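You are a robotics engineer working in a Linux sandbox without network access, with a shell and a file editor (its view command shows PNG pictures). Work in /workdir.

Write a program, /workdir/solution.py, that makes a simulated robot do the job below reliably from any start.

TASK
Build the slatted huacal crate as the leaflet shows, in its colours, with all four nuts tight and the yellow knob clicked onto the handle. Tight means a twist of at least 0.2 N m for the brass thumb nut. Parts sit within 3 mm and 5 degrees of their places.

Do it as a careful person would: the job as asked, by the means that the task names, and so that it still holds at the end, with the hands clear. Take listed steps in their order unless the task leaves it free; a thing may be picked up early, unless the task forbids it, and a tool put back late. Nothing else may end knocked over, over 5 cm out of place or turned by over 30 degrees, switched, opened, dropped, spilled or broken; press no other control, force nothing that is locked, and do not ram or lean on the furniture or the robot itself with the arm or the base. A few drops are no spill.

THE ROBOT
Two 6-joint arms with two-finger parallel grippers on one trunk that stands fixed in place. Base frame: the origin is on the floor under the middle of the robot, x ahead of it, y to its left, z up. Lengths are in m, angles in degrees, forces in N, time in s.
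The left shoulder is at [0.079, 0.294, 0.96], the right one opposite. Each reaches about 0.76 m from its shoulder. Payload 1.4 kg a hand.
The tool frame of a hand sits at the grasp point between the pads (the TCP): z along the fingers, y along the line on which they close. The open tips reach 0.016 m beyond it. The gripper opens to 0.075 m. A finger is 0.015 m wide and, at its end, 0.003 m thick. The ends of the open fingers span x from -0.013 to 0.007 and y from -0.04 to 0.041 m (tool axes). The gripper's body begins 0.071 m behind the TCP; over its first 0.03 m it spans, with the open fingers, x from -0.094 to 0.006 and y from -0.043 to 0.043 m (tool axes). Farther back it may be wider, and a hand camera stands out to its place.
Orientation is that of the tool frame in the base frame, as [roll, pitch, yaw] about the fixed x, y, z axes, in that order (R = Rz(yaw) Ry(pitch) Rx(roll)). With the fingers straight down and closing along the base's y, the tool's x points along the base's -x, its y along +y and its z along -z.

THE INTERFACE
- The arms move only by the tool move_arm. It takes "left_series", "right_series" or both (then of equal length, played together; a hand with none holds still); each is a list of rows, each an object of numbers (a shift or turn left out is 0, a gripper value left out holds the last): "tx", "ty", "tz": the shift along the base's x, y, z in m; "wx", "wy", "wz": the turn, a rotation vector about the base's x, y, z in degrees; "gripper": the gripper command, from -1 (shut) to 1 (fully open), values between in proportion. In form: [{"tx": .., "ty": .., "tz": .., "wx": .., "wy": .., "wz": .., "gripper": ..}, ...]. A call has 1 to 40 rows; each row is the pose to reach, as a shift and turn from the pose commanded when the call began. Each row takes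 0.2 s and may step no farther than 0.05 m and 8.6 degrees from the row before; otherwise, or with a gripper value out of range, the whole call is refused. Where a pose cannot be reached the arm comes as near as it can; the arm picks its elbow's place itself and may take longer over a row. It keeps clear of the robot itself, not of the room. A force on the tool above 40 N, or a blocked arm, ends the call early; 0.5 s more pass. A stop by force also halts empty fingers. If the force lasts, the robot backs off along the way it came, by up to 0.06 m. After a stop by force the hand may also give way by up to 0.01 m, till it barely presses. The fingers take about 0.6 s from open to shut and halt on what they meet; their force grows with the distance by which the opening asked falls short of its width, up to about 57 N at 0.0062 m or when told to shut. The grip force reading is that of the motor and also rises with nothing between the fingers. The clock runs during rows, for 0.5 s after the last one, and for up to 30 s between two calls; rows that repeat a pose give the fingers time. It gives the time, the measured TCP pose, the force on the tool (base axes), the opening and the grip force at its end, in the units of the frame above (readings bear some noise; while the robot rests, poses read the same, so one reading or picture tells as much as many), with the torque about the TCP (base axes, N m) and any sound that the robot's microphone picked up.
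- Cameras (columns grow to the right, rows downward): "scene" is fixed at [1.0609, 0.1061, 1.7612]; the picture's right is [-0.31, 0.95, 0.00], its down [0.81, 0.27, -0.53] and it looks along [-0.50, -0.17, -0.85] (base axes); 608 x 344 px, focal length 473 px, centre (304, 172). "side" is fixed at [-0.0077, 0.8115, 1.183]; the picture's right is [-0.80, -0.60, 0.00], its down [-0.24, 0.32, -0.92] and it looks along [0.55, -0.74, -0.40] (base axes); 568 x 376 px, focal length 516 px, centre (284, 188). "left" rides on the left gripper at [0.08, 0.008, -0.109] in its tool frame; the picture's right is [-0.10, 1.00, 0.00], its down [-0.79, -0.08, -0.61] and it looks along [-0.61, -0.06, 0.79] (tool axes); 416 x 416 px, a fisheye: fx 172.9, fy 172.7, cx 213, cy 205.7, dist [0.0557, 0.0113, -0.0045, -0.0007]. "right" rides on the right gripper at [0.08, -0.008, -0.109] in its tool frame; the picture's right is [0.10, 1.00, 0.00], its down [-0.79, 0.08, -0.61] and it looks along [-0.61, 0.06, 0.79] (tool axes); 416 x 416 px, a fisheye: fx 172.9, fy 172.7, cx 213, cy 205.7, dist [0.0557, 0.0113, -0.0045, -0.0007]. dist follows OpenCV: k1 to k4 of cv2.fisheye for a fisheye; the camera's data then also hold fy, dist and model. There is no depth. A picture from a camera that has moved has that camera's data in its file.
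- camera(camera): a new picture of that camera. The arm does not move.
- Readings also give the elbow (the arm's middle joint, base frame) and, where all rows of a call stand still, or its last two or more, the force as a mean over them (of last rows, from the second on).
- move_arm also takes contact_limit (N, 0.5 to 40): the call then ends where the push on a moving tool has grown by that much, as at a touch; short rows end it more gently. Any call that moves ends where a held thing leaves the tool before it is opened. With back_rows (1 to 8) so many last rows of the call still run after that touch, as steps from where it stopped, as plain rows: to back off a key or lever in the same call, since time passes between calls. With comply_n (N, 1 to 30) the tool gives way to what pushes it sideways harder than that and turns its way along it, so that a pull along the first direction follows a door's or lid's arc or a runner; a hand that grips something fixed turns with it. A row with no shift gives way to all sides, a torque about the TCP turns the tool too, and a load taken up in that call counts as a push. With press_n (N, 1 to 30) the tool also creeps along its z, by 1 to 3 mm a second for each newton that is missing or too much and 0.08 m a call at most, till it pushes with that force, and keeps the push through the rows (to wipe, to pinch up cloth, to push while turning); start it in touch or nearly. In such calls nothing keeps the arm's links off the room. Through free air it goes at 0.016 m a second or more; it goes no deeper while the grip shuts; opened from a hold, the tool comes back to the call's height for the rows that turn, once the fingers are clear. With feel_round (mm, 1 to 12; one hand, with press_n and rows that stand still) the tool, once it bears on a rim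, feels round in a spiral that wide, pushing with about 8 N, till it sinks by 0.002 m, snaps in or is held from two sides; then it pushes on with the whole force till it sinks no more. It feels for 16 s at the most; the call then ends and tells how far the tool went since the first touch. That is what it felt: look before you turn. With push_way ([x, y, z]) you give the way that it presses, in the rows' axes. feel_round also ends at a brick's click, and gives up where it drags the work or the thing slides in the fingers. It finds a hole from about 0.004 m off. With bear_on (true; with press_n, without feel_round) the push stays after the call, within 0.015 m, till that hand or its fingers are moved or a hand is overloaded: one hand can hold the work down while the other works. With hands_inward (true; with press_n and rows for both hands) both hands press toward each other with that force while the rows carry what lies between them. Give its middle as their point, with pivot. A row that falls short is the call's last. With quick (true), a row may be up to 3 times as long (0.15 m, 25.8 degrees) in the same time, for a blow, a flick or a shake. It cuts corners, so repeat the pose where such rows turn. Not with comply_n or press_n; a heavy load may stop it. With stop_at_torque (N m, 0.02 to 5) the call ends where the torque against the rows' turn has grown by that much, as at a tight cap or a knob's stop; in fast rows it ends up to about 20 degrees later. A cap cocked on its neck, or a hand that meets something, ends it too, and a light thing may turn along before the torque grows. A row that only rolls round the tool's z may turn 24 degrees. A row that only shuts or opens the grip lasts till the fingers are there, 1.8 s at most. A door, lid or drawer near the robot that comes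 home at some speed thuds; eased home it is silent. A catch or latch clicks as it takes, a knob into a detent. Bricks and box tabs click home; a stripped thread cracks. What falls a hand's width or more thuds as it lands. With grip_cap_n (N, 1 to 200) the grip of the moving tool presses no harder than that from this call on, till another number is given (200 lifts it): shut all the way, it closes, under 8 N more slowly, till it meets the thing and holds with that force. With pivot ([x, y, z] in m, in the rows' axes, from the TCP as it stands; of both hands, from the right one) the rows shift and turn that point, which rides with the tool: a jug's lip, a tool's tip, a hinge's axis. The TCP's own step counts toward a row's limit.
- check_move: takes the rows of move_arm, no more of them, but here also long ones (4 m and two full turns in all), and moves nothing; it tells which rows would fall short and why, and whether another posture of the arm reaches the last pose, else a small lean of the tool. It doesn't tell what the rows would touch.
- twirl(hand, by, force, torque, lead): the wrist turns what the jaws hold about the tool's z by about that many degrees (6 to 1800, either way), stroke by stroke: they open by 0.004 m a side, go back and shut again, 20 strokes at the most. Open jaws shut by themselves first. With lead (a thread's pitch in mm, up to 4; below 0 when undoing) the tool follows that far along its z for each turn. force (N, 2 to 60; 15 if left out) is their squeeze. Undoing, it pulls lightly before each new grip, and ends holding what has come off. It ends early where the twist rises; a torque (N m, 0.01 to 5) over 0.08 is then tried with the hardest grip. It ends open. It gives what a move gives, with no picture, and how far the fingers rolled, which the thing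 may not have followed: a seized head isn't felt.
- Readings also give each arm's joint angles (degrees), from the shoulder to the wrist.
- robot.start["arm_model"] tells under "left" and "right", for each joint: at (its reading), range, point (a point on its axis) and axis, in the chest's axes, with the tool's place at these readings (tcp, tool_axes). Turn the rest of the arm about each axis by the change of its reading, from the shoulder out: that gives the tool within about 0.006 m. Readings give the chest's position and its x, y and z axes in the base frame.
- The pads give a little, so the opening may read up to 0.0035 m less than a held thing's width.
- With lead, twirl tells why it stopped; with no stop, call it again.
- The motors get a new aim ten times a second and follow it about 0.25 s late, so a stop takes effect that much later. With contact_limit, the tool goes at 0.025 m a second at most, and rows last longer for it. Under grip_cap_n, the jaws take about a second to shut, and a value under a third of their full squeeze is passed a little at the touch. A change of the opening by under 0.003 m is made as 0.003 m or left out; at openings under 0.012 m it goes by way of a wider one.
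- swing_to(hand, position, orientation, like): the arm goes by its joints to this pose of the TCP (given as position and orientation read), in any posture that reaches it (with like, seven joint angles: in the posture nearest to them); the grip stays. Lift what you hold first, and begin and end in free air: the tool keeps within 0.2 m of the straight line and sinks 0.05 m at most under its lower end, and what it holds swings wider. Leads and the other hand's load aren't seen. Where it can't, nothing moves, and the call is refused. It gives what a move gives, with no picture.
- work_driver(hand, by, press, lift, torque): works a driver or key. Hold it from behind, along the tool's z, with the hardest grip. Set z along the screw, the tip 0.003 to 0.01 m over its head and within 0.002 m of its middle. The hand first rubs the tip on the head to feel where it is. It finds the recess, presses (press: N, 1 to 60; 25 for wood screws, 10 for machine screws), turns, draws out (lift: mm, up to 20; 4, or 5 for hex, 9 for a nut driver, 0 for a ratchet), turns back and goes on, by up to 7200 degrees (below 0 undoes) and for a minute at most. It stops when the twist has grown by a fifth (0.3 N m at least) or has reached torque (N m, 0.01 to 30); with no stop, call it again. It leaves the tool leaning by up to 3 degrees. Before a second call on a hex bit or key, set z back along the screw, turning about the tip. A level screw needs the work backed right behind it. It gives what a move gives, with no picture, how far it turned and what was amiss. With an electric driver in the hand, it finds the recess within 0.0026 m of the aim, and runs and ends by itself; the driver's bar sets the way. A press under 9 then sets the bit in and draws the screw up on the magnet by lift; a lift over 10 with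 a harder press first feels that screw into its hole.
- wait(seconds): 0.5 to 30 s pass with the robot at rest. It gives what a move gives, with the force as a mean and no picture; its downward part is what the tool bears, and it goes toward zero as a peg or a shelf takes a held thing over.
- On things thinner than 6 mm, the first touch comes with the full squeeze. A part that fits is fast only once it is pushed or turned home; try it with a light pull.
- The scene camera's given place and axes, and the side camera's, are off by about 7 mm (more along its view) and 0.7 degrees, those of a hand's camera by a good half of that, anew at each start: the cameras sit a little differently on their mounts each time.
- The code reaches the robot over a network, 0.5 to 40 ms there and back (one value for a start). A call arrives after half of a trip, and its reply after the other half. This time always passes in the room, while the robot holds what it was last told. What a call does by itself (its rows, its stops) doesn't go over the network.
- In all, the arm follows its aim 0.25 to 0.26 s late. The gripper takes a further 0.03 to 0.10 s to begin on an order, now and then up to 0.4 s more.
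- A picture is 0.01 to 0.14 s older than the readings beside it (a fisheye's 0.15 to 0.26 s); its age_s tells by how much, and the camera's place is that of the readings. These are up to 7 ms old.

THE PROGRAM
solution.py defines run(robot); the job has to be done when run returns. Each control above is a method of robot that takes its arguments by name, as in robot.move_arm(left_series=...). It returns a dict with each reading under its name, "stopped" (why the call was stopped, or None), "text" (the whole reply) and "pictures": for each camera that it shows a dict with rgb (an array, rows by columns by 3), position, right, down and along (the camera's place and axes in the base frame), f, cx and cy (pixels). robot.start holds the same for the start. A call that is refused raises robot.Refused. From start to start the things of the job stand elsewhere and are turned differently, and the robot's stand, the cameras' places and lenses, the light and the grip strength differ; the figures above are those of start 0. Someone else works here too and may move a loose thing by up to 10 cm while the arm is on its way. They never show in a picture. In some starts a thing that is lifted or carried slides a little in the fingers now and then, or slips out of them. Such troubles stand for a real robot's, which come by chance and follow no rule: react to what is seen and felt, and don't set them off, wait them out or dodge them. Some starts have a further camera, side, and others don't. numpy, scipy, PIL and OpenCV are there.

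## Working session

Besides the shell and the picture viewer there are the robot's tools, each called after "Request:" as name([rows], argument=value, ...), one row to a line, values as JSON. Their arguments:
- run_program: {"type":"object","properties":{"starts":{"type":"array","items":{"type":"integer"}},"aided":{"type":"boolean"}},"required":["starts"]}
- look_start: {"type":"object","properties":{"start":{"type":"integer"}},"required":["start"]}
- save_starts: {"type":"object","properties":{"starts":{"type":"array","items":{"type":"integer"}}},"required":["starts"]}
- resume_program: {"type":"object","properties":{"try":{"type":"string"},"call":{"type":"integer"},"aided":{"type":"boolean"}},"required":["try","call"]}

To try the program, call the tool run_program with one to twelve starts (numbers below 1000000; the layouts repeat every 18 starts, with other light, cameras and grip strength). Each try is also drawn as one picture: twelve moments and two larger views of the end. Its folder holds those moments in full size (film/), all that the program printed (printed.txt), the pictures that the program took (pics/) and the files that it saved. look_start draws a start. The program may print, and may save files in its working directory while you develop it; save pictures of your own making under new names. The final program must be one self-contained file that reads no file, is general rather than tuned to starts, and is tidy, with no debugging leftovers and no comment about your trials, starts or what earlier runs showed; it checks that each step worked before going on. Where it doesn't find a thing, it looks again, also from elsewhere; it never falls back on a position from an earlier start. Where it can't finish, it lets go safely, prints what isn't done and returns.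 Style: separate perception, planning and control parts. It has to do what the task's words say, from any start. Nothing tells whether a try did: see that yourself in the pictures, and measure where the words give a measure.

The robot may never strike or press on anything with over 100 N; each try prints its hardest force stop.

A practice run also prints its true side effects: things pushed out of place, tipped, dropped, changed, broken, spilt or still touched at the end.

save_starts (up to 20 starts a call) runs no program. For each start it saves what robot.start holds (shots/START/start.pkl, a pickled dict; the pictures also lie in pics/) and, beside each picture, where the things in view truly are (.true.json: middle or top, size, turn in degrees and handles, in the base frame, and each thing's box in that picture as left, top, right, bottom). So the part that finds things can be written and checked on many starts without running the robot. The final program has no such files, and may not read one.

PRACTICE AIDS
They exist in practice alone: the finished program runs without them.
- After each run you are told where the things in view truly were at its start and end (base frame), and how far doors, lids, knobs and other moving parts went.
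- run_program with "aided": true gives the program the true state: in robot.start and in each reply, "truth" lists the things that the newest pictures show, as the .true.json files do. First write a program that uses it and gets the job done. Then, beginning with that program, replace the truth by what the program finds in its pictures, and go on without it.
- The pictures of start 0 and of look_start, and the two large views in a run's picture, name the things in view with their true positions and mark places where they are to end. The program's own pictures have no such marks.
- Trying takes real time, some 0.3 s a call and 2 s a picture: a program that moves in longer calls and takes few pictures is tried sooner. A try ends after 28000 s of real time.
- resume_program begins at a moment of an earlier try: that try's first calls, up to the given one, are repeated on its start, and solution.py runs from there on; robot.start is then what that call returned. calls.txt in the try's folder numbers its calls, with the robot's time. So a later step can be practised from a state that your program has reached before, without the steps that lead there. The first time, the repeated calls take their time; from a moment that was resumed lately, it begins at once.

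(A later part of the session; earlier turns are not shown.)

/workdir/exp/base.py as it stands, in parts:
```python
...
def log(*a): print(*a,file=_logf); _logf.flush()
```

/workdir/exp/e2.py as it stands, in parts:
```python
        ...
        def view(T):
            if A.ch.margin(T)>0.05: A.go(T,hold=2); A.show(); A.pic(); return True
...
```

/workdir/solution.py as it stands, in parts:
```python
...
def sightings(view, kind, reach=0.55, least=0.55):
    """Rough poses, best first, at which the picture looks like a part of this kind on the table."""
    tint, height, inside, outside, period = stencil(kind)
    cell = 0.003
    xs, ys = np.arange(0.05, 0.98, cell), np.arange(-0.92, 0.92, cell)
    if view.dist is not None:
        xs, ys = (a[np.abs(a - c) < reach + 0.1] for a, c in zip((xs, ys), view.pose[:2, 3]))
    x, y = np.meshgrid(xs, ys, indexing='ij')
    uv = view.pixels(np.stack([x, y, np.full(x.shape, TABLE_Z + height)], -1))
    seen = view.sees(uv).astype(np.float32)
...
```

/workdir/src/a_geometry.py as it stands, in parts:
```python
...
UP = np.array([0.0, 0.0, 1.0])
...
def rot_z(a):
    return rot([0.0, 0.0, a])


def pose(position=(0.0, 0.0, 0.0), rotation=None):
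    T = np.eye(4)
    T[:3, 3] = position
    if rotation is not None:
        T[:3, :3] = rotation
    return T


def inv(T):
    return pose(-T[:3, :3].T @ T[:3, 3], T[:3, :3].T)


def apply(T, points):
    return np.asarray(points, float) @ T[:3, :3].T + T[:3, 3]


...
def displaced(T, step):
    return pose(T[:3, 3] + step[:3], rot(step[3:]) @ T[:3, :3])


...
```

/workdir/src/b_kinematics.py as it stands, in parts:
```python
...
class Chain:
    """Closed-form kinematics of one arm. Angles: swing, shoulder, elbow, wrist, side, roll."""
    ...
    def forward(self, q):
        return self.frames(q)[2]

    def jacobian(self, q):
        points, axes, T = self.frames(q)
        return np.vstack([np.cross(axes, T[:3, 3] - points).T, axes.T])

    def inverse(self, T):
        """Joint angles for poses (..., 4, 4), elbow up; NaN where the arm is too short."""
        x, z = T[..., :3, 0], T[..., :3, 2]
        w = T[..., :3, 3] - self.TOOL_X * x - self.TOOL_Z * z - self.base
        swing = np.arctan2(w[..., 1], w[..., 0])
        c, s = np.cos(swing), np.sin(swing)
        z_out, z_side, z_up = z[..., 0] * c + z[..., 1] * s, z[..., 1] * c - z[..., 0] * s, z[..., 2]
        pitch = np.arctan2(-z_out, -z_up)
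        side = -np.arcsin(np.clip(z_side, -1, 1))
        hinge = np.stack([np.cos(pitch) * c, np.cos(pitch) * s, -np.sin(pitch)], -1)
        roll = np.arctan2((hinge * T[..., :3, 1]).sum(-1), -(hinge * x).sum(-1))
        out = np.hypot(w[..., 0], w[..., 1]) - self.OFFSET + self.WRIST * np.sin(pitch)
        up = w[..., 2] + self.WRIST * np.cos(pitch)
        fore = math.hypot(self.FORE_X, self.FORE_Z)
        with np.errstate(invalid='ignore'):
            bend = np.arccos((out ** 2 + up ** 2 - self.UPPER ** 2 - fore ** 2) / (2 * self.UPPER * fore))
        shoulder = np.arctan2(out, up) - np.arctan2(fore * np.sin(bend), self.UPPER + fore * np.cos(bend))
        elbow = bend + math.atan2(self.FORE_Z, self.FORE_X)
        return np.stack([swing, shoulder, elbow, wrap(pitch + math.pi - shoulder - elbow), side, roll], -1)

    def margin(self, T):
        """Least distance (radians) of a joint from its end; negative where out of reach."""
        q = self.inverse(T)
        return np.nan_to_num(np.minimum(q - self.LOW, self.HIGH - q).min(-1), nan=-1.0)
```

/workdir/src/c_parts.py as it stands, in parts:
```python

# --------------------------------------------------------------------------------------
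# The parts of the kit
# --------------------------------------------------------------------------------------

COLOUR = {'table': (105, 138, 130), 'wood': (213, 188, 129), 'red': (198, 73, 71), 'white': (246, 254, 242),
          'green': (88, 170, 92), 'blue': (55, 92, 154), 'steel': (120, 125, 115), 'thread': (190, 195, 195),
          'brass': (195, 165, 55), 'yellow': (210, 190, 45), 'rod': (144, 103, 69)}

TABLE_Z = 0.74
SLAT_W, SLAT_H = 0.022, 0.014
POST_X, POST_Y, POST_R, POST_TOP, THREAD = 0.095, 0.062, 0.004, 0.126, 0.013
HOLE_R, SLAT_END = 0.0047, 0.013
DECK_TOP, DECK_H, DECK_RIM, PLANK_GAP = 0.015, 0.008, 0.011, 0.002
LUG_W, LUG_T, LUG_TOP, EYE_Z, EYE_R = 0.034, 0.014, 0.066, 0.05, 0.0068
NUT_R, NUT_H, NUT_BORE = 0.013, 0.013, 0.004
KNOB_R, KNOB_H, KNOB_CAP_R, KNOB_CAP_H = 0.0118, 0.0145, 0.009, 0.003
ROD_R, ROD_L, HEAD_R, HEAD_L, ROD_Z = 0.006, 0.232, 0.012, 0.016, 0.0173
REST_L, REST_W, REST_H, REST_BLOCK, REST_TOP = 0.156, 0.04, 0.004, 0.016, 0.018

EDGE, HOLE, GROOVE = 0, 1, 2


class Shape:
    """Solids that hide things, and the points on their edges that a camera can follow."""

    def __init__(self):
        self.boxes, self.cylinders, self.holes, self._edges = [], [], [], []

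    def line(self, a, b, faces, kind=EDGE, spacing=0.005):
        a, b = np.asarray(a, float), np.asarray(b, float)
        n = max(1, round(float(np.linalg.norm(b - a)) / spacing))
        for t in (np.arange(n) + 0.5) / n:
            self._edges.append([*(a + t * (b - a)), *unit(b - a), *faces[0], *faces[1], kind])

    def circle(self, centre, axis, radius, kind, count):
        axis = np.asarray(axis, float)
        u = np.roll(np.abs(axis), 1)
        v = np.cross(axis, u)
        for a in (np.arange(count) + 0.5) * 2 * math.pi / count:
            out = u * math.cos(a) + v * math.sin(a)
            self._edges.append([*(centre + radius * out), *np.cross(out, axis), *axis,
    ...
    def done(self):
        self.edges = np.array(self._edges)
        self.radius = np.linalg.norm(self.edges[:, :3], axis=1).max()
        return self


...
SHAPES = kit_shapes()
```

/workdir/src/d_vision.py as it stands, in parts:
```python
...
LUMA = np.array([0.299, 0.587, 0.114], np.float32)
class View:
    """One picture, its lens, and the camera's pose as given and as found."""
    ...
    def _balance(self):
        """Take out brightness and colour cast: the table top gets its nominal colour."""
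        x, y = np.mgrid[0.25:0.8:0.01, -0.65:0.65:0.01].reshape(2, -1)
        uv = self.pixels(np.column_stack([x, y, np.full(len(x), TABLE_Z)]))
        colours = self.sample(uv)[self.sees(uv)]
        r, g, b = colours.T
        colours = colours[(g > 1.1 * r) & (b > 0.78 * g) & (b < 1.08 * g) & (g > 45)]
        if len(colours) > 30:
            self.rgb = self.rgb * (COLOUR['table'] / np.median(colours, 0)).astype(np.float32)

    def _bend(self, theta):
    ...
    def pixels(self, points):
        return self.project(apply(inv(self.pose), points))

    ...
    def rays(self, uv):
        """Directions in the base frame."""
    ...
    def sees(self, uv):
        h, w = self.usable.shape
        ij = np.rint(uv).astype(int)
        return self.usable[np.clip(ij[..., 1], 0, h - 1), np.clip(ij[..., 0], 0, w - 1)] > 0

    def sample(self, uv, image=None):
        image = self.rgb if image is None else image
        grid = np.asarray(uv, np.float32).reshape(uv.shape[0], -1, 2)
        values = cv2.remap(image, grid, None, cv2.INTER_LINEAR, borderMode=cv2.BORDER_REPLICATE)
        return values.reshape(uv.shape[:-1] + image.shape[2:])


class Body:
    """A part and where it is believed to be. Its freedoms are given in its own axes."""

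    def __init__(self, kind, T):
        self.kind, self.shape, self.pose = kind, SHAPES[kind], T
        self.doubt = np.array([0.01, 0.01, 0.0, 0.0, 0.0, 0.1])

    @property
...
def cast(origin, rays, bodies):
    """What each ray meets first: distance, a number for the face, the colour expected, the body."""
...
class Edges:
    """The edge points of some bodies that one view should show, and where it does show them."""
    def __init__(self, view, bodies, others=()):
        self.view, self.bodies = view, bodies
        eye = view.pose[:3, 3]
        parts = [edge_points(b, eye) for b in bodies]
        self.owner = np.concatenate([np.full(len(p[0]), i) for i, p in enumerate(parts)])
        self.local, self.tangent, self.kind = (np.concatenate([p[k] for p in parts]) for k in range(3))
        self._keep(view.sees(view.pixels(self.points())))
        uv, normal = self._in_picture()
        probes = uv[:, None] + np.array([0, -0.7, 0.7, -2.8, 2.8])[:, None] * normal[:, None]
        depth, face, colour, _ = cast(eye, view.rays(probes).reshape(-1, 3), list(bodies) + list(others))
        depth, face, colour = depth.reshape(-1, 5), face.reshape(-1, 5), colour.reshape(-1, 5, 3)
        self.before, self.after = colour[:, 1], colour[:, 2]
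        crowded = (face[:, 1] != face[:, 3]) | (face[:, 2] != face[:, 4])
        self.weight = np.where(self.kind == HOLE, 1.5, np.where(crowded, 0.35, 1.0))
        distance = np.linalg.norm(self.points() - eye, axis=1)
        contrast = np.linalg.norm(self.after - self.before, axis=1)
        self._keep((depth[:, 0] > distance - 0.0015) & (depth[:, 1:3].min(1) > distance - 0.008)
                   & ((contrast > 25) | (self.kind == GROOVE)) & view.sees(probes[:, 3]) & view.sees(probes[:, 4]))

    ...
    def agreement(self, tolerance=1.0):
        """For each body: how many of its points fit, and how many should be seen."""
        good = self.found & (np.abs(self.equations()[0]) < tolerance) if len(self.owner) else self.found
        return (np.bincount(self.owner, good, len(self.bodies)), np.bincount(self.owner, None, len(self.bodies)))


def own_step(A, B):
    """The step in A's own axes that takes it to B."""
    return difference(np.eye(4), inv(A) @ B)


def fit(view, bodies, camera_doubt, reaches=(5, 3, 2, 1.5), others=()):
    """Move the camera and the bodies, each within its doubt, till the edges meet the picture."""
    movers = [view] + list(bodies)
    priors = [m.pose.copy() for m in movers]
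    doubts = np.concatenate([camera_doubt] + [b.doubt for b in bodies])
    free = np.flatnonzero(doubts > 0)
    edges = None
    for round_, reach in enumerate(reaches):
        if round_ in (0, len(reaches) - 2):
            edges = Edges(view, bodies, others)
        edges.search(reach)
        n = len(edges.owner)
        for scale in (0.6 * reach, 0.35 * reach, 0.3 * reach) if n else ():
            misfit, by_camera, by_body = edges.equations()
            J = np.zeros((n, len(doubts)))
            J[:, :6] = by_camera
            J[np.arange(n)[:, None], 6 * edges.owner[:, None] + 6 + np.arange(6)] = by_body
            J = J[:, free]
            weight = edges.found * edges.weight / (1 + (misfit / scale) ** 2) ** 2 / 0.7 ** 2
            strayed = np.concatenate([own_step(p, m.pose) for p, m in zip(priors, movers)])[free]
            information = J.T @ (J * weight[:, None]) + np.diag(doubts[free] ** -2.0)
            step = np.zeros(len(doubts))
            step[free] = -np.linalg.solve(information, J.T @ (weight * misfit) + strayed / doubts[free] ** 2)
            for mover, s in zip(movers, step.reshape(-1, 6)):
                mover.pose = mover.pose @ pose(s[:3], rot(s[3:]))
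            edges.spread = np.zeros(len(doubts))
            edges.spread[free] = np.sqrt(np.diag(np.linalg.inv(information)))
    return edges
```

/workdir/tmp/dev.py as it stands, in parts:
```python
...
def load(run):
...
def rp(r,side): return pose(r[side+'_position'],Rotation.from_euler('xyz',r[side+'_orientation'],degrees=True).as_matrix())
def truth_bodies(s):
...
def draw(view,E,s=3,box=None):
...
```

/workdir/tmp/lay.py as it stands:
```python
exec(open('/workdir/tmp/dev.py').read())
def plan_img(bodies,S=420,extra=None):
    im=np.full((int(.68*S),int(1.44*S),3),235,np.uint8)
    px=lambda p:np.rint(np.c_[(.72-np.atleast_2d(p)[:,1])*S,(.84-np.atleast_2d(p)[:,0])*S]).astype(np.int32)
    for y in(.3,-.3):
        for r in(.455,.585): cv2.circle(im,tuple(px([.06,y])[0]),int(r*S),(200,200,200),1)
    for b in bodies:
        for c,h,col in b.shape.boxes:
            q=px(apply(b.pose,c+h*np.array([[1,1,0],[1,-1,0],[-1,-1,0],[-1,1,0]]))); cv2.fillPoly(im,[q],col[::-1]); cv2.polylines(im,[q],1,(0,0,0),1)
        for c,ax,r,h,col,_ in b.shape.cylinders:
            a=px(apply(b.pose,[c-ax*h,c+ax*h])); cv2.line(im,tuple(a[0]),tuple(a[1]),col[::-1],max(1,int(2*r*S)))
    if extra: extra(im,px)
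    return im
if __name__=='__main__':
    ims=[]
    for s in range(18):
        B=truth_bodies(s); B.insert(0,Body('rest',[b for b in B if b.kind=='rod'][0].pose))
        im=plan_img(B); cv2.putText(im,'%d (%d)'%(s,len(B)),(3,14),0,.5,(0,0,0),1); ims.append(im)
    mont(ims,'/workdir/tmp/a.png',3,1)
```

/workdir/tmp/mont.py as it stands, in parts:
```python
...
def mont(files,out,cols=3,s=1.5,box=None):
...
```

View /workdir/tmp/a.png

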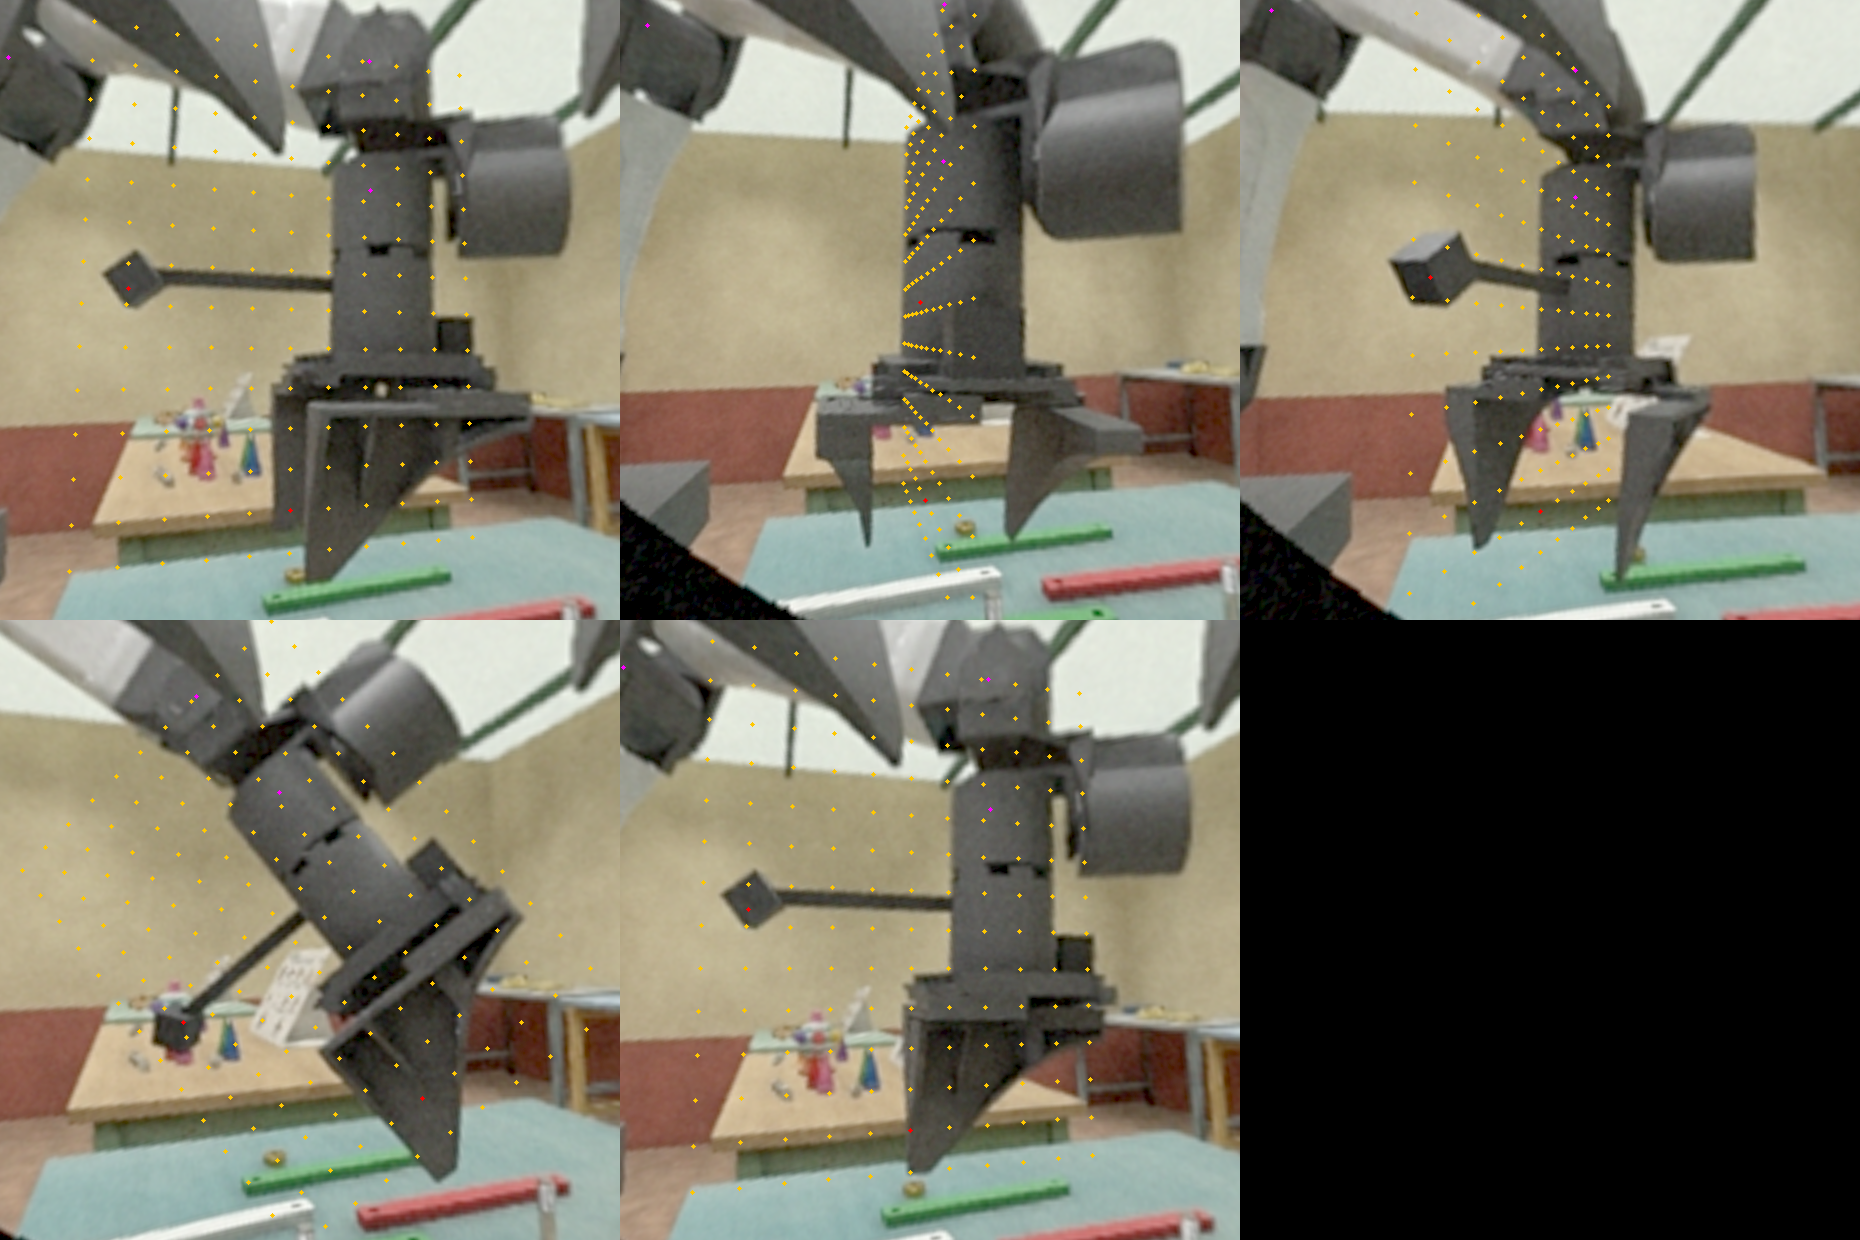

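```bash
cd /workdir
python - <<'E'
s=open('/workdir/src/b_kinematics.py').read()
s=s[:s.index("    def jacobian")]+s[s.index("    def inverse"):s.index("    def margin")]+'''    def margin(self, q):
        """Least distance (radians) of a joint from its end; negative where out of reach."""
        return np.nan_to_num(np.minimum(q - self.LOW, self.HIGH - q).min(-1), nan=-1.0)


class ArmModel:
    """Where the tool truly is for given joint readings: the chain and its calibration."""

    def __init__(self, side):
        self.sign = 1 if side == 'left' else -1
        self.chain = Chain((0.06, 0.3 * self.sign, 0.96), -self.sign)
        self.set_errors(np.zeros(12))

    def set_errors(self, errors):
        """A shift and a turn of the arm's base, then the joints' offsets."""
        self.errors = errors
        self.base = displaced(pose(self.chain.base), errors[:6]) @ pose(-self.chain.base)
        self.drift = np.eye(4)

    def tool(self, q):
        return self.drift @ self.base @ self.chain.forward(q + self.errors[6:])

    def joints(self, T):
        return self.chain.inverse(inv(self.drift @ self.base) @ T) - self.errors[6:]

    def margin(self, T):
        return self.chain.margin(self.joints(T))

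    def bearing(self, point):
        return math.atan2(point[1] - self.chain.base[1], point[0] - self.chain.base[0])

    def distance(self, point):
        return math.hypot(point[1] - self.chain.base[1], point[0] - self.chain.base[0])
'''
open('/workdir/src/b_kinematics.py','w').write(s)

s=open('/workdir/src/d_vision.py').read()
s=s.replace('''        if len(colours) > 30:
            self.rgb = self.rgb * (COLOUR['table'] / np.median(colours, 0)).astype(np.float32)
''','''        gain = COLOUR['table'] / np.median(colours, 0) if len(colours) > 30 else np.ones(3)
        self.ceiling = float(252 * gain.min())
        self.rgb = np.minimum(self.rgb * gain.astype(np.float32), self.ceiling)
''')
s=s.replace("        self.before, self.after = colour[:, 1], colour[:, 2]\n","        self.before, self.after = np.minimum(colour[:, 1], view.ceiling), np.minimum(colour[:, 2], view.ceiling)\n")
s=s.replace('''def fit(view, bodies, camera_doubt, reaches=(5, 3, 2, 1.5), others=()):''','''def fit(view, bodies, camera_doubt, reaches=(5, 3, 2, 1.5), others=(), edge_type=Edges):''').replace("edges = Edges(view, bodies, others)","edges = edge_type(view, bodies, others)")
s=s.replace('''            edges.spread = np.zeros(len(doubts))
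            edges.spread[free] = np.sqrt(np.diag(np.linalg.inv(information)))
''','')
s=s.replace('''    def __init__(self, kind, T):
        self.kind, self.shape, self.pose = kind, SHAPES[kind], T
        self.doubt = np.array([0.01, 0.01, 0.0, 0.0, 0.0, 0.1])
''','''    def __init__(self, kind, T, shape=None):
        self.kind, self.shape, self.pose = kind, shape or SHAPES[kind], T
        self.doubt = np.zeros(6)

    def may_slide(self, distance, angle):
        self.doubt = np.array([distance, distance, 0.0, 0.0, 0.0, 0.0 if self.kind in ROUND else angle])
        return self
''')
s+='''

# --------------------------------------------------------------------------------------
# Perception: the hand in its own camera
# --------------------------------------------------------------------------------------

# A finger's outline (mm, from its pad): down its back, round the tip, up its inner edge.
FINGER_OUTLINE = np.array([(7.9, 19.0, -44.9), (8.0, 11.0, -26.3), (7.8, 6.3, -14.4), (7.6, 2.8, 6.2), (7.7, 1.7, 11.2),
                           (6.3, 0.8, 14.0), (4.3, 0.3, 15.1), (-5.0, 0.1, 14.8), (-18.0, -0.1, -1.3),
                           (-55.9, 2.4, -44.2)]) / 1000
FINGER_ROOT = np.array([(-90, 2, -62), (8, 3, -66), (9, 23.5, -66), (9, 23.5, -56)]) / 1000


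def fingers(points, opening):
    """The points of one finger, on both fingers."""
    return [(points + (0, opening / 2, 0)) * (1, side, 1) for side in (1, -1)]


class FingerEdges(Edges):
    """The dark fingers against whatever lies behind them."""

    def __init__(self, view, bodies, others=()):
        self.view, self.bodies = view, bodies
        edges = bodies[0].shape.edges
        self.local, self.tangent, self.kind = edges[:, :3], edges[:, 3:6], edges[:, 12].astype(int)
        self.owner, self.weight = np.zeros(len(edges), int), np.ones(len(edges))
        self.before, self.after = np.full((len(edges), 3), 45.0), np.full((len(edges), 3), 95.0)


def camera_mount(view, tool, opening):
    """The camera's true pose on the hand, from where its picture shows the open fingers."""
    shape = Shape()
    for outline, order in zip(fingers(FINGER_OUTLINE, opening), (1, -1)):
        for a, b in zip(outline[::order], outline[::order][1:]):
            shape.line(a, b, (UP, UP), spacing=0.0015)
    hand = Body('fingers', tool, shape.done())
    edges = fit(view, [hand], np.repeat([0.003, 0.005], 3), (9, 7, 5, 3, 2, 1.5), edge_type=FingerEdges)
    matched, expected = edges.agreement()
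    return inv(tool) @ view.pose, matched[0] / expected[0]


def hide_gripper(view, tool, opening):
    """Mark the part of a hand camera's picture that the gripper covers."""
    mask = np.zeros_like(view.usable)
    palm = [(0.008, y, -0.054) for y in np.linspace(-0.045, 0.045, 7)] + [(0.03, 0.07, -0.16), (0.03, -0.07, -0.16)]
    for outline in fingers(np.vstack([FINGER_OUTLINE, FINGER_ROOT]), opening) + [np.array(palm)]:
        cv2.fillPoly(mask, [np.rint(view.pixels(apply(tool, outline))).astype(np.int32)], 1)
    view.usable[cv2.dilate(mask, np.ones((5, 5))) > 0] = 0
'''
open('/workdir/src/d_vision.py','w').write(s)
s=open('/workdir/src/c_parts.py').read()
s=s.replace("EDGE, HOLE, GROOVE = 0, 1, 2\n","""KIT = {'floor': 1, 'short': 6, 'red': 2, 'white': 2, 'green': 2, 'blue': 2, 'nut': 4, 'rod': 1, 'knob': 1, 'rest': 1}
LAYERS = ('short', 'red', 'short', 'white', 'short', 'green', 'blue')
ROUND = ('nut', 'knob')
EDGE, HOLE, GROOVE = 0, 1, 2
""")
open('/workdir/src/c_parts.py','w').write(s)
E
cat > src/e_detect.py <<'E'


# --------------------------------------------------------------------------------------
# Perception: finding parts by their colours
# --------------------------------------------------------------------------------------

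# A typical colour, and the spread of log(R/G), log(B/G) and log(brightness) about it.
TINT = {'table': ((98, 128, 121), (0.07, 0.05, 0.3)), 'wood': ((208, 184, 124), (0.06, 0.08, 0.19)),
        'red': ((198, 76, 73), (0.24, 0.1, 0.24)), 'white': ((236, 246, 236), (0.06, 0.06, 0.16)),
        'green': ((84, 166, 92), (0.13, 0.15, 0.24)), 'blue': ((37, 64, 106), (0.12, 0.14, 0.45)),
        'rod': ((126, 88, 58), (0.09, 0.1, 0.28)), 'yellow': ((152, 131, 46), (0.1, 0.25, 0.45))}
CELL = 0.003


def tint_shares(view):
    """For each tint, how far each pixel belongs to it."""
    def features(rgb):
        c = np.log(rgb + np.float32(8))
        return c[..., 0] - c[..., 1], c[..., 2] - c[..., 1], np.log(rgb.sum(-1) / 3 + 1)

    if not hasattr(view, 'tints'):
        seen, likeness = features(view.rgb), {}
        for name, (colour, spreads) in TINT.items():
            plain, bright = (features(np.minimum(np.float32(colour) * k, view.ceiling)) for k in (1.0, 1.25))
            lows, highs = np.minimum(plain, bright), np.maximum(plain, bright)
            highs[2] = plain[2]
            likeness[name] = np.exp(-0.5 * sum(((f - np.clip(f, low, high)) / np.float32(spread)) ** 2
                                               for f, low, high, spread in zip(seen, lows, highs, spreads)))
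        total = sum(likeness.values()) + np.float32(0.004)
        view.tints = {name: value / total for name, value in likeness.items()}
    return view.tints


def grid(xs, ys):
    return [(x, y) for x in xs for y in ys]


def stencil(kind):
    """A lying part's tint and height, points that should show that tint, and points around that should not."""
    if kind == 'floor':
        x, y = POST_X + DECK_RIM, POST_Y + DECK_RIM
        inside = grid(np.linspace(0.01 - x, x - 0.01, 8), np.linspace(0.01 - y, y - 0.01, 5))
        outside = grid(np.linspace(-x, x, 8), (y + 0.012, -y - 0.012)) + grid((x + 0.012, -x - 0.012), np.linspace(-y, y, 6))
        return 'wood', DECK_TOP, inside, outside
    if kind in ROUND:
        ring = np.array([(math.cos(a), math.sin(a)) for a in np.arange(10) * math.pi / 5])
        return 'yellow', NUT_H, 0.008 * ring, 0.024 * ring
    if kind == 'rod':
        end = ROD_L / 2 - 0.007
        inside = grid(np.linspace(-end, end, 14), (0,)) + grid((-end,), (0.007, -0.007))
        outside = grid(np.linspace(0.03 - end, end - 0.04, 6), (0.016, -0.016)) + grid((end, end - 0.01), (0.011, -0.011))
        return 'rod', ROD_Z + 0.002, inside, outside + grid((end + 0.018, -end - 0.022), (0, 0))
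    if kind == 'rest':
        end = REST_L / 2 - 0.008
        outside = grid(np.linspace(-end, end, 6), (0.03, -0.03)) + grid((end + 0.022, -end - 0.022), (0.014, -0.014))
        return 'wood', 0.008, grid(np.linspace(-end, end, 10), (0.014, -0.014)), outside
    half = POST_Y if kind in ('short', 'blue') else POST_X
    inside = grid(np.linspace(0.01 - half, half - 0.01, 10), (0.004, -0.004)) + grid((half + 0.007, -half - 0.007), (0.005, -0.005))
    sides = (half, half - 0.015, 0.015 - half, -half) if kind == 'blue' else np.linspace(-half, half, 6)
    outside = grid(sides, (0.021, -0.021)) + grid((half + 0.024, -half - 0.024), (0.005, 0, -0.005))
    return 'wood' if kind == 'short' else kind, SLAT_H, inside, outside


def sightings(view, kind, reach, least=0.45):
    """Rough poses, best first, at which the picture looks like a part of this kind on the table."""
    tint, height, inside, outside = stencil(kind)
    xs, ys = (a[np.abs(a - c) < reach + 0.13]
              for a, c in zip((np.arange(0.05, 0.98, CELL), np.arange(-0.92, 0.92, CELL)), view.pose[:2, 3]))
    x, y = np.meshgrid(xs, ys, indexing='ij')
    uv = view.pixels(np.stack([x, y, np.full(x.shape, TABLE_Z + height)], -1))
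    seen = view.sees(uv).astype(np.float32)
    share = view.sample(uv, tint_shares(view)[tint]) * seen
    near = np.hypot(x - view.pose[0, 3], y - view.pose[1, 3]) < reach
    size, stride = (25, 3) if kind == 'floor' else (11, 2) if kind == 'rest' else (5, 1)
    chosen = near & (cv2.blur(share, (size, size)) > (0.3 if kind in ('rod', 'rest') else 0.45))
    centres = np.argwhere(chosen)
    centres = centres[(centres % stride == 0).all(1) & (centres.sum(1) % 2 == 0)]
    if not len(centres):
        return []
    pad = 50
    share, unseen = np.pad(share, pad), np.pad(1 - seen, pad, constant_values=1)
    spoil, width = (1.2 * share + 0.4 * unseen).ravel(), share.shape[1]
    yaws = np.radians(np.arange(0, 1 if kind in ROUND else 360 if kind == 'rod' else 180, 5))
    places = (centres + pad) @ (width, 1)
    scores = np.zeros((len(yaws), len(centres)))
    for row, yaw in zip(scores, yaws):
        a, b = (np.rint(np.array(p) @ rot_z(yaw)[:2, :2].T / CELL).astype(int) @ (width, 1) for p in (inside, outside))
        row[:] = (share.ravel()[places + a[:, None]] + 0.3 * unseen.ravel()[places + a[:, None]]).mean(0)
        hopeful = row > least
        row[hopeful] -= spoil[places[hopeful] + b[:, None]].mean(0)
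    best, found = scores.max(0), []
    room = (0.1, 0.1) if kind == 'floor' else (0.018, 0.018) if kind in ROUND else (0.06, 0.016)
    while best.max() > least and len(found) < KIT[kind] + 4:
        k = best.argmax()
        T = pose((xs[centres[k, 0]], ys[centres[k, 1]], TABLE_Z), rot_z(yaws[scores[:, k].argmax()]))
        found.append(T)
        best[(np.abs((centres - centres[k]) * CELL @ T[:2, :2]) < room).all(1)] = 0
    return found


def looks_right(view, body, others):
    """Whether the body shows its own colour, its holes are dark and, lying loose, it has the table around it."""
    tint, height, inside, outside = stencil(body.kind)
    eye = view.pose[:3, 3]

    def visible(points, owner):
        uv = view.pixels(apply(body.pose, points))
        return uv[view.sees(uv) & (cast(eye, view.rays(uv), [body] + others)[3] == owner)]

    def level(points, z):
        return np.column_stack([points, np.full(len(points), z)])

    def mean(uv, image, default):
        return view.sample(uv, image).mean() if len(uv) else default

    shares, luma = tint_shares(view), view.rgb @ LUMA
    own = visible(level(inside, height), 0)
    if len(own) < 0.4 * len(inside) or mean(own, shares[tint], 0) < 0.5:
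        return False
    if mean(visible(level(1.15 * np.array(outside), 0), -1), shares['table'], 1) < 0.35:
        return False
    holes = [centre for centre, axis, _ in body.shape.holes if axis[2]]
    if body.kind == 'knob':
        return mean(visible([(0, 0, KNOB_H + KNOB_CAP_H)], 0), luma, 0) > 0.93 * mean(own, luma, 0)
    return not holes or mean(visible(holes, 0), luma, math.inf) < 0.88 * max(mean(own, luma, 0), 90 * (tint == 'blue'))


def overlap(a, b):
    """Whether two lying parts would take up the same room."""
    if {a.kind, b.kind} == {'rod', 'rest'}:
        return False
    for one, other in ((a, b), (b, a)):
        points = apply(inv(other.pose) @ one.pose, np.pad(stencil(one.kind)[2], ((0, 0), (0, 1))))
        if (np.abs(points[:, :2]) < np.abs(other.shape.edges[:, :2]).max(0)).all(1).mean() > 0.25:
            return True
    return False


def find(view, kinds, known=(), reach=0.42):
    """The parts of these kinds that lie on the table in this view, apart from the known ones."""
    rated = []
    for kind in kinds:
        for T in sightings(view, kind, reach):
            body = Body(kind, T).may_slide(0.008, 0.08)
            if not any(overlap(body, other) for other in known):
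                matched, expected = fit(view, [body], np.zeros(6), (6, 3, 2, 1.5), known).agreement()
                if matched[0] > max(0.5 * expected[0], 12):
                    rated.append((matched[0] * (matched[0] / expected[0]) ** 2, body))
    found = []
    for _, body in sorted(rated, key=lambda pair: -pair[0]):
        if not any(overlap(body, other) for other in found) and looks_right(view, body, found + list(known)):
            found.append(body)
    return found


def level_camera(view):
    """Correct a camera's height and tilt by the slats in view, whose sizes are known."""
    slats = [Body(kind, T).may_slide(0.05, 0.15) for kind in dict.fromkeys(('floor',) + LAYERS)
             for T in sightings(view, kind, 0.35, 0.6)[:KIT[kind]]]
    if slats:
        fit(view, slats, np.repeat([0.012, 0.05], 3), (7, 6, 4, 3, 2, 1.5))
E
cat > tmp/t4.py <<'E'
exec(open('/workdir/tmp/dev.py').read()); exec(open('/workdir/tmp/lay.py').read().split("if __name__")[0].split('\n',1)[1])
ims=[]; import collections; C=collections.Counter(); TT=[]
for s in map(int,sys.argv[1:]):
    d=pickle.load(open(f'/workdir/shots/{s}/start.pkl','rb'))
    for side in('left','right'):
        B=truth_bodies(s); v=View(d['pictures'][side]); T=rp(d,side); w=d[side+'_grip_width']; t=time.time()
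        M,q=camera_mount(v,T,w); hide_gripper(v,T,w); t1=time.time(); level_camera(v); t2=time.time(); F=find(v,KIT); t3=time.time()
        o=[]
        for b in F:
            c=[x for x in B if x.kind==b.kind]; e=min(np.linalg.norm(x.position-b.position) for x in c)*1e3 if c else 0
            o.append(b.kind[:3]+('%.0f'%e if c else ''))
        print(s,side,'ceil %.0f q %.2f'%(v.ceiling,q),(own_step(inv(T)@v.given,M)[:3]*1e3).round(1),'t %.1f %.1f %.1f'%(t1-t,t2-t1,t3-t2),' '.join(o))
        E=Edges(v,F); v.rgb=v.rgb*(.6+.4*v.usable[...,None]); ims.append(draw(v,E,1.5,(0,0,416,290)))
mont(ims[:12],'/workdir/tmp/a.png',3,1)
E
python tmp/t4.py 16 4 14 12 0 15 1 2 3 5 6 7 8 9 10 11 13 17
```

```text
16 left ceil 293 q 0.96 [ 2.8 -0.2  6.9] t 0.0 0.1 0.8 gre5 sho11 res rod6 whi5 nut red23 nut nut nut kno res
16 right ceil 249 q 0.93 [ 1.6  1.1 -3.8] t 0.0 0.2 0.5 blu2 sho3 blu4 kno sho20
4 left ceil 263 q 0.94 [ 0.1  1.5 -0.5] t 0.0 0.1 0.6 red12 gre10 gre34 nut nut nut nut whi20 blu22 rod37
4 right ceil 245 q 0.95 [-1.4 -1.8  5.7] t 0.0 0.2 0.7 blu7 sho9 sho8 blu8 sho9 res rod4 nut sho25
14 left ceil 247 q 0.93 [-0.8  2.3 -1.8] t 0.0 0.1 0.4 nut nut whi17 nut
14 right ceil 243 q 0.89 [1.1 2.6 2.3] t 0.0 0.1 0.3 sho26 sho24 sho47 kno
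12 left ceil 225 q 0.93 [-2.3  1.2  0.4] t 0.0 0.1 0.7 gre15 red6 gre11 whi10 sho5 rod4 res sho155 nut nut nut sho114
12 right ceil 426 q 0.88 [ 1.1 -0.4  4.3] t 0.0 0.1 0.5 sho8 sho3 sho3 kno
0 left ceil 266 q 0.93 [-0.8  3.1 -3.4] t 0.0 0.1 0.4 gre19 rod20 nut nut red25 nut nut whi29
0 right ceil 257 q 0.94 [ 1.   1.7 -1.5] t 0.0 0.1 0.5 blu7 kno
15 left ceil 330 q 0.95 [1.7 3.1 1.1] t 0.0 0.2 0.7 gre11 gre19 red22 sho19 red33 nut nut nut nut whi34 rod39
15 right ceil 226 q 0.90 [2.1 2.2 8. ] t 0.0 0.2 0.5 sho15 blu10 sho5 sho11 kno sho30 sho28
1 left ceil 282 q 0.94 [1.3 2.6 0.9] t 0.0 0.2 0.8 flo12 whi3 whi12 rod13 sho14 gre2 res gre9 nut nut nut nut red21 kno
1 right ceil 283 q 0.96 [ 2.  -0.6  5.1] t 0.0 0.1 0.6 blu5 blu6 sho14 sho4 res rod15 whi17 sho123 kno sho190 sho30
2 left ceil 273 q 0.94 [-2.   1.1  5.2] t 0.0 0.1 0.7 gre9 red25 rod16 whi22 nut nut nut red22 sho35
2 right ceil 236 q 0.93 [ 1.5 -0.7 -7. ] t 0.0 0.1 0.4 sho3 blu3 nut kno
3 left ceil 293 q 0.92 [ 1.5  1.5 -2.2] t 0.0 0.2 0.6 blu16 rod5 gre5 whi4 sho197 nut nut nut nut gre9 sho146 res
3 right ceil 274 q 0.95 [-0.  -1.3 -3.1] t 0.0 0.1 0.3 sho8 blu2 blu14 sho16 kno
5 left ceil 291 q 0.90 [-4.7  0.9 -3.4] t 0.0 0.1 0.6 flo3 red2 whi3 gre0 res rod2 whi1 nut nut nut
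5 right ceil 261 q 0.95 [-1.3  1.3  2.1] t 0.0 0.1 0.4 sho3 blu4 blu5 sho7 sho5 kno sho24
6 left ceil 296 q 0.93 [ 1.1  0.8 -1.1] t 0.0 0.1 0.6 blu11 red10 rod3 gre10 res red10 whi12 nut nut nut nut sho247 whi14
6 right ceil 254 q 0.95 [-0.7 -2.3  0.8] t 0.0 0.1 0.4 blu22 sho7 sho15
7 left ceil 219 q 0.92 [ 0.3  0.  -2.1] t 0.0 0.1 0.6 gre7 red14 res whi7 rod21 nut nut nut
7 right ceil 226 q 0.95 [-2.   3.5  7. ] t 0.0 0.1 0.4 blu3 blu3 rod7 kno sho14 sho18 sho16
8 left ceil 259 q 0.93 [-2.8  3.3 -3.5] t 0.0 0.1 0.5 red9 gre7 whi8 rod21 res nut nut nut red18 nut sho232 sho113
8 right ceil 221 q 0.95 [-1.4  0.3  3.9] t 0.0 0.1 0.4 blu4 sho6 blu5 sho5 sho5 sho5
9 left ceil 256 q 0.95 [-1.8 -0.4 -3.3] t 0.0 0.1 0.9 red3 gre2 whi1 flo7 rod5 res red2 nut nut nut nut blu25
9 right ceil 286 q 0.90 [-2.3 -0.6  5.3] t 0.0 0.1 0.3 blu5 blu4 sho4 sho2 sho6 kno
10 left ceil 259 q 0.92 [ 0.2 -3.8  1.5] t 0.0 0.1 0.8 gre10 flo7 red5 gre3 whi3 red4 blu18 rod9 res nut nut nut whi5 nut
10 right ceil 250 q 0.93 [ 5.2  2.  -5.9] t 0.0 0.1 0.3 blu8 blu7 sho8 nut sho21 kno sho20
11 left ceil 264 q 0.96 [-2.9 -3.4  6. ] t 0.0 0.2 0.7 red7 blu10 red6 rod5 whi6 res sho283 nut nut nut sho13
11 right ceil 229 q 0.94 [-0.2  1.7  1. ] t 0.0 0.1 0.5 sho3 sho5 blu6 kno
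13 left ceil 264 q 0.94 [ 2.6 -1.2 -1.9] t 0.0 0.1 0.7 blu20 gre1 whi6 red5 res rod18 sho131 nut nut nut nut
13 right ceil 325 q 0.95 [-1.  -2.8  2.8] t 0.0 0.2 0.6 sho10 blu2 sho11 sho11 rod17 blu15 nut kno
17 left ceil 174 q 0.94 [-2.2  1.8  3. ] t 0.0 0.2 0.7 gre20 gre8 red10 red8 rod9 res nut whi28 nut nut
17 right ceil 212 q 0.95 [ 0.7 -3.6 -1.7] t 0.0 0.1 0.3 sho2 sho5 blu2 sho5 kno sho17
```

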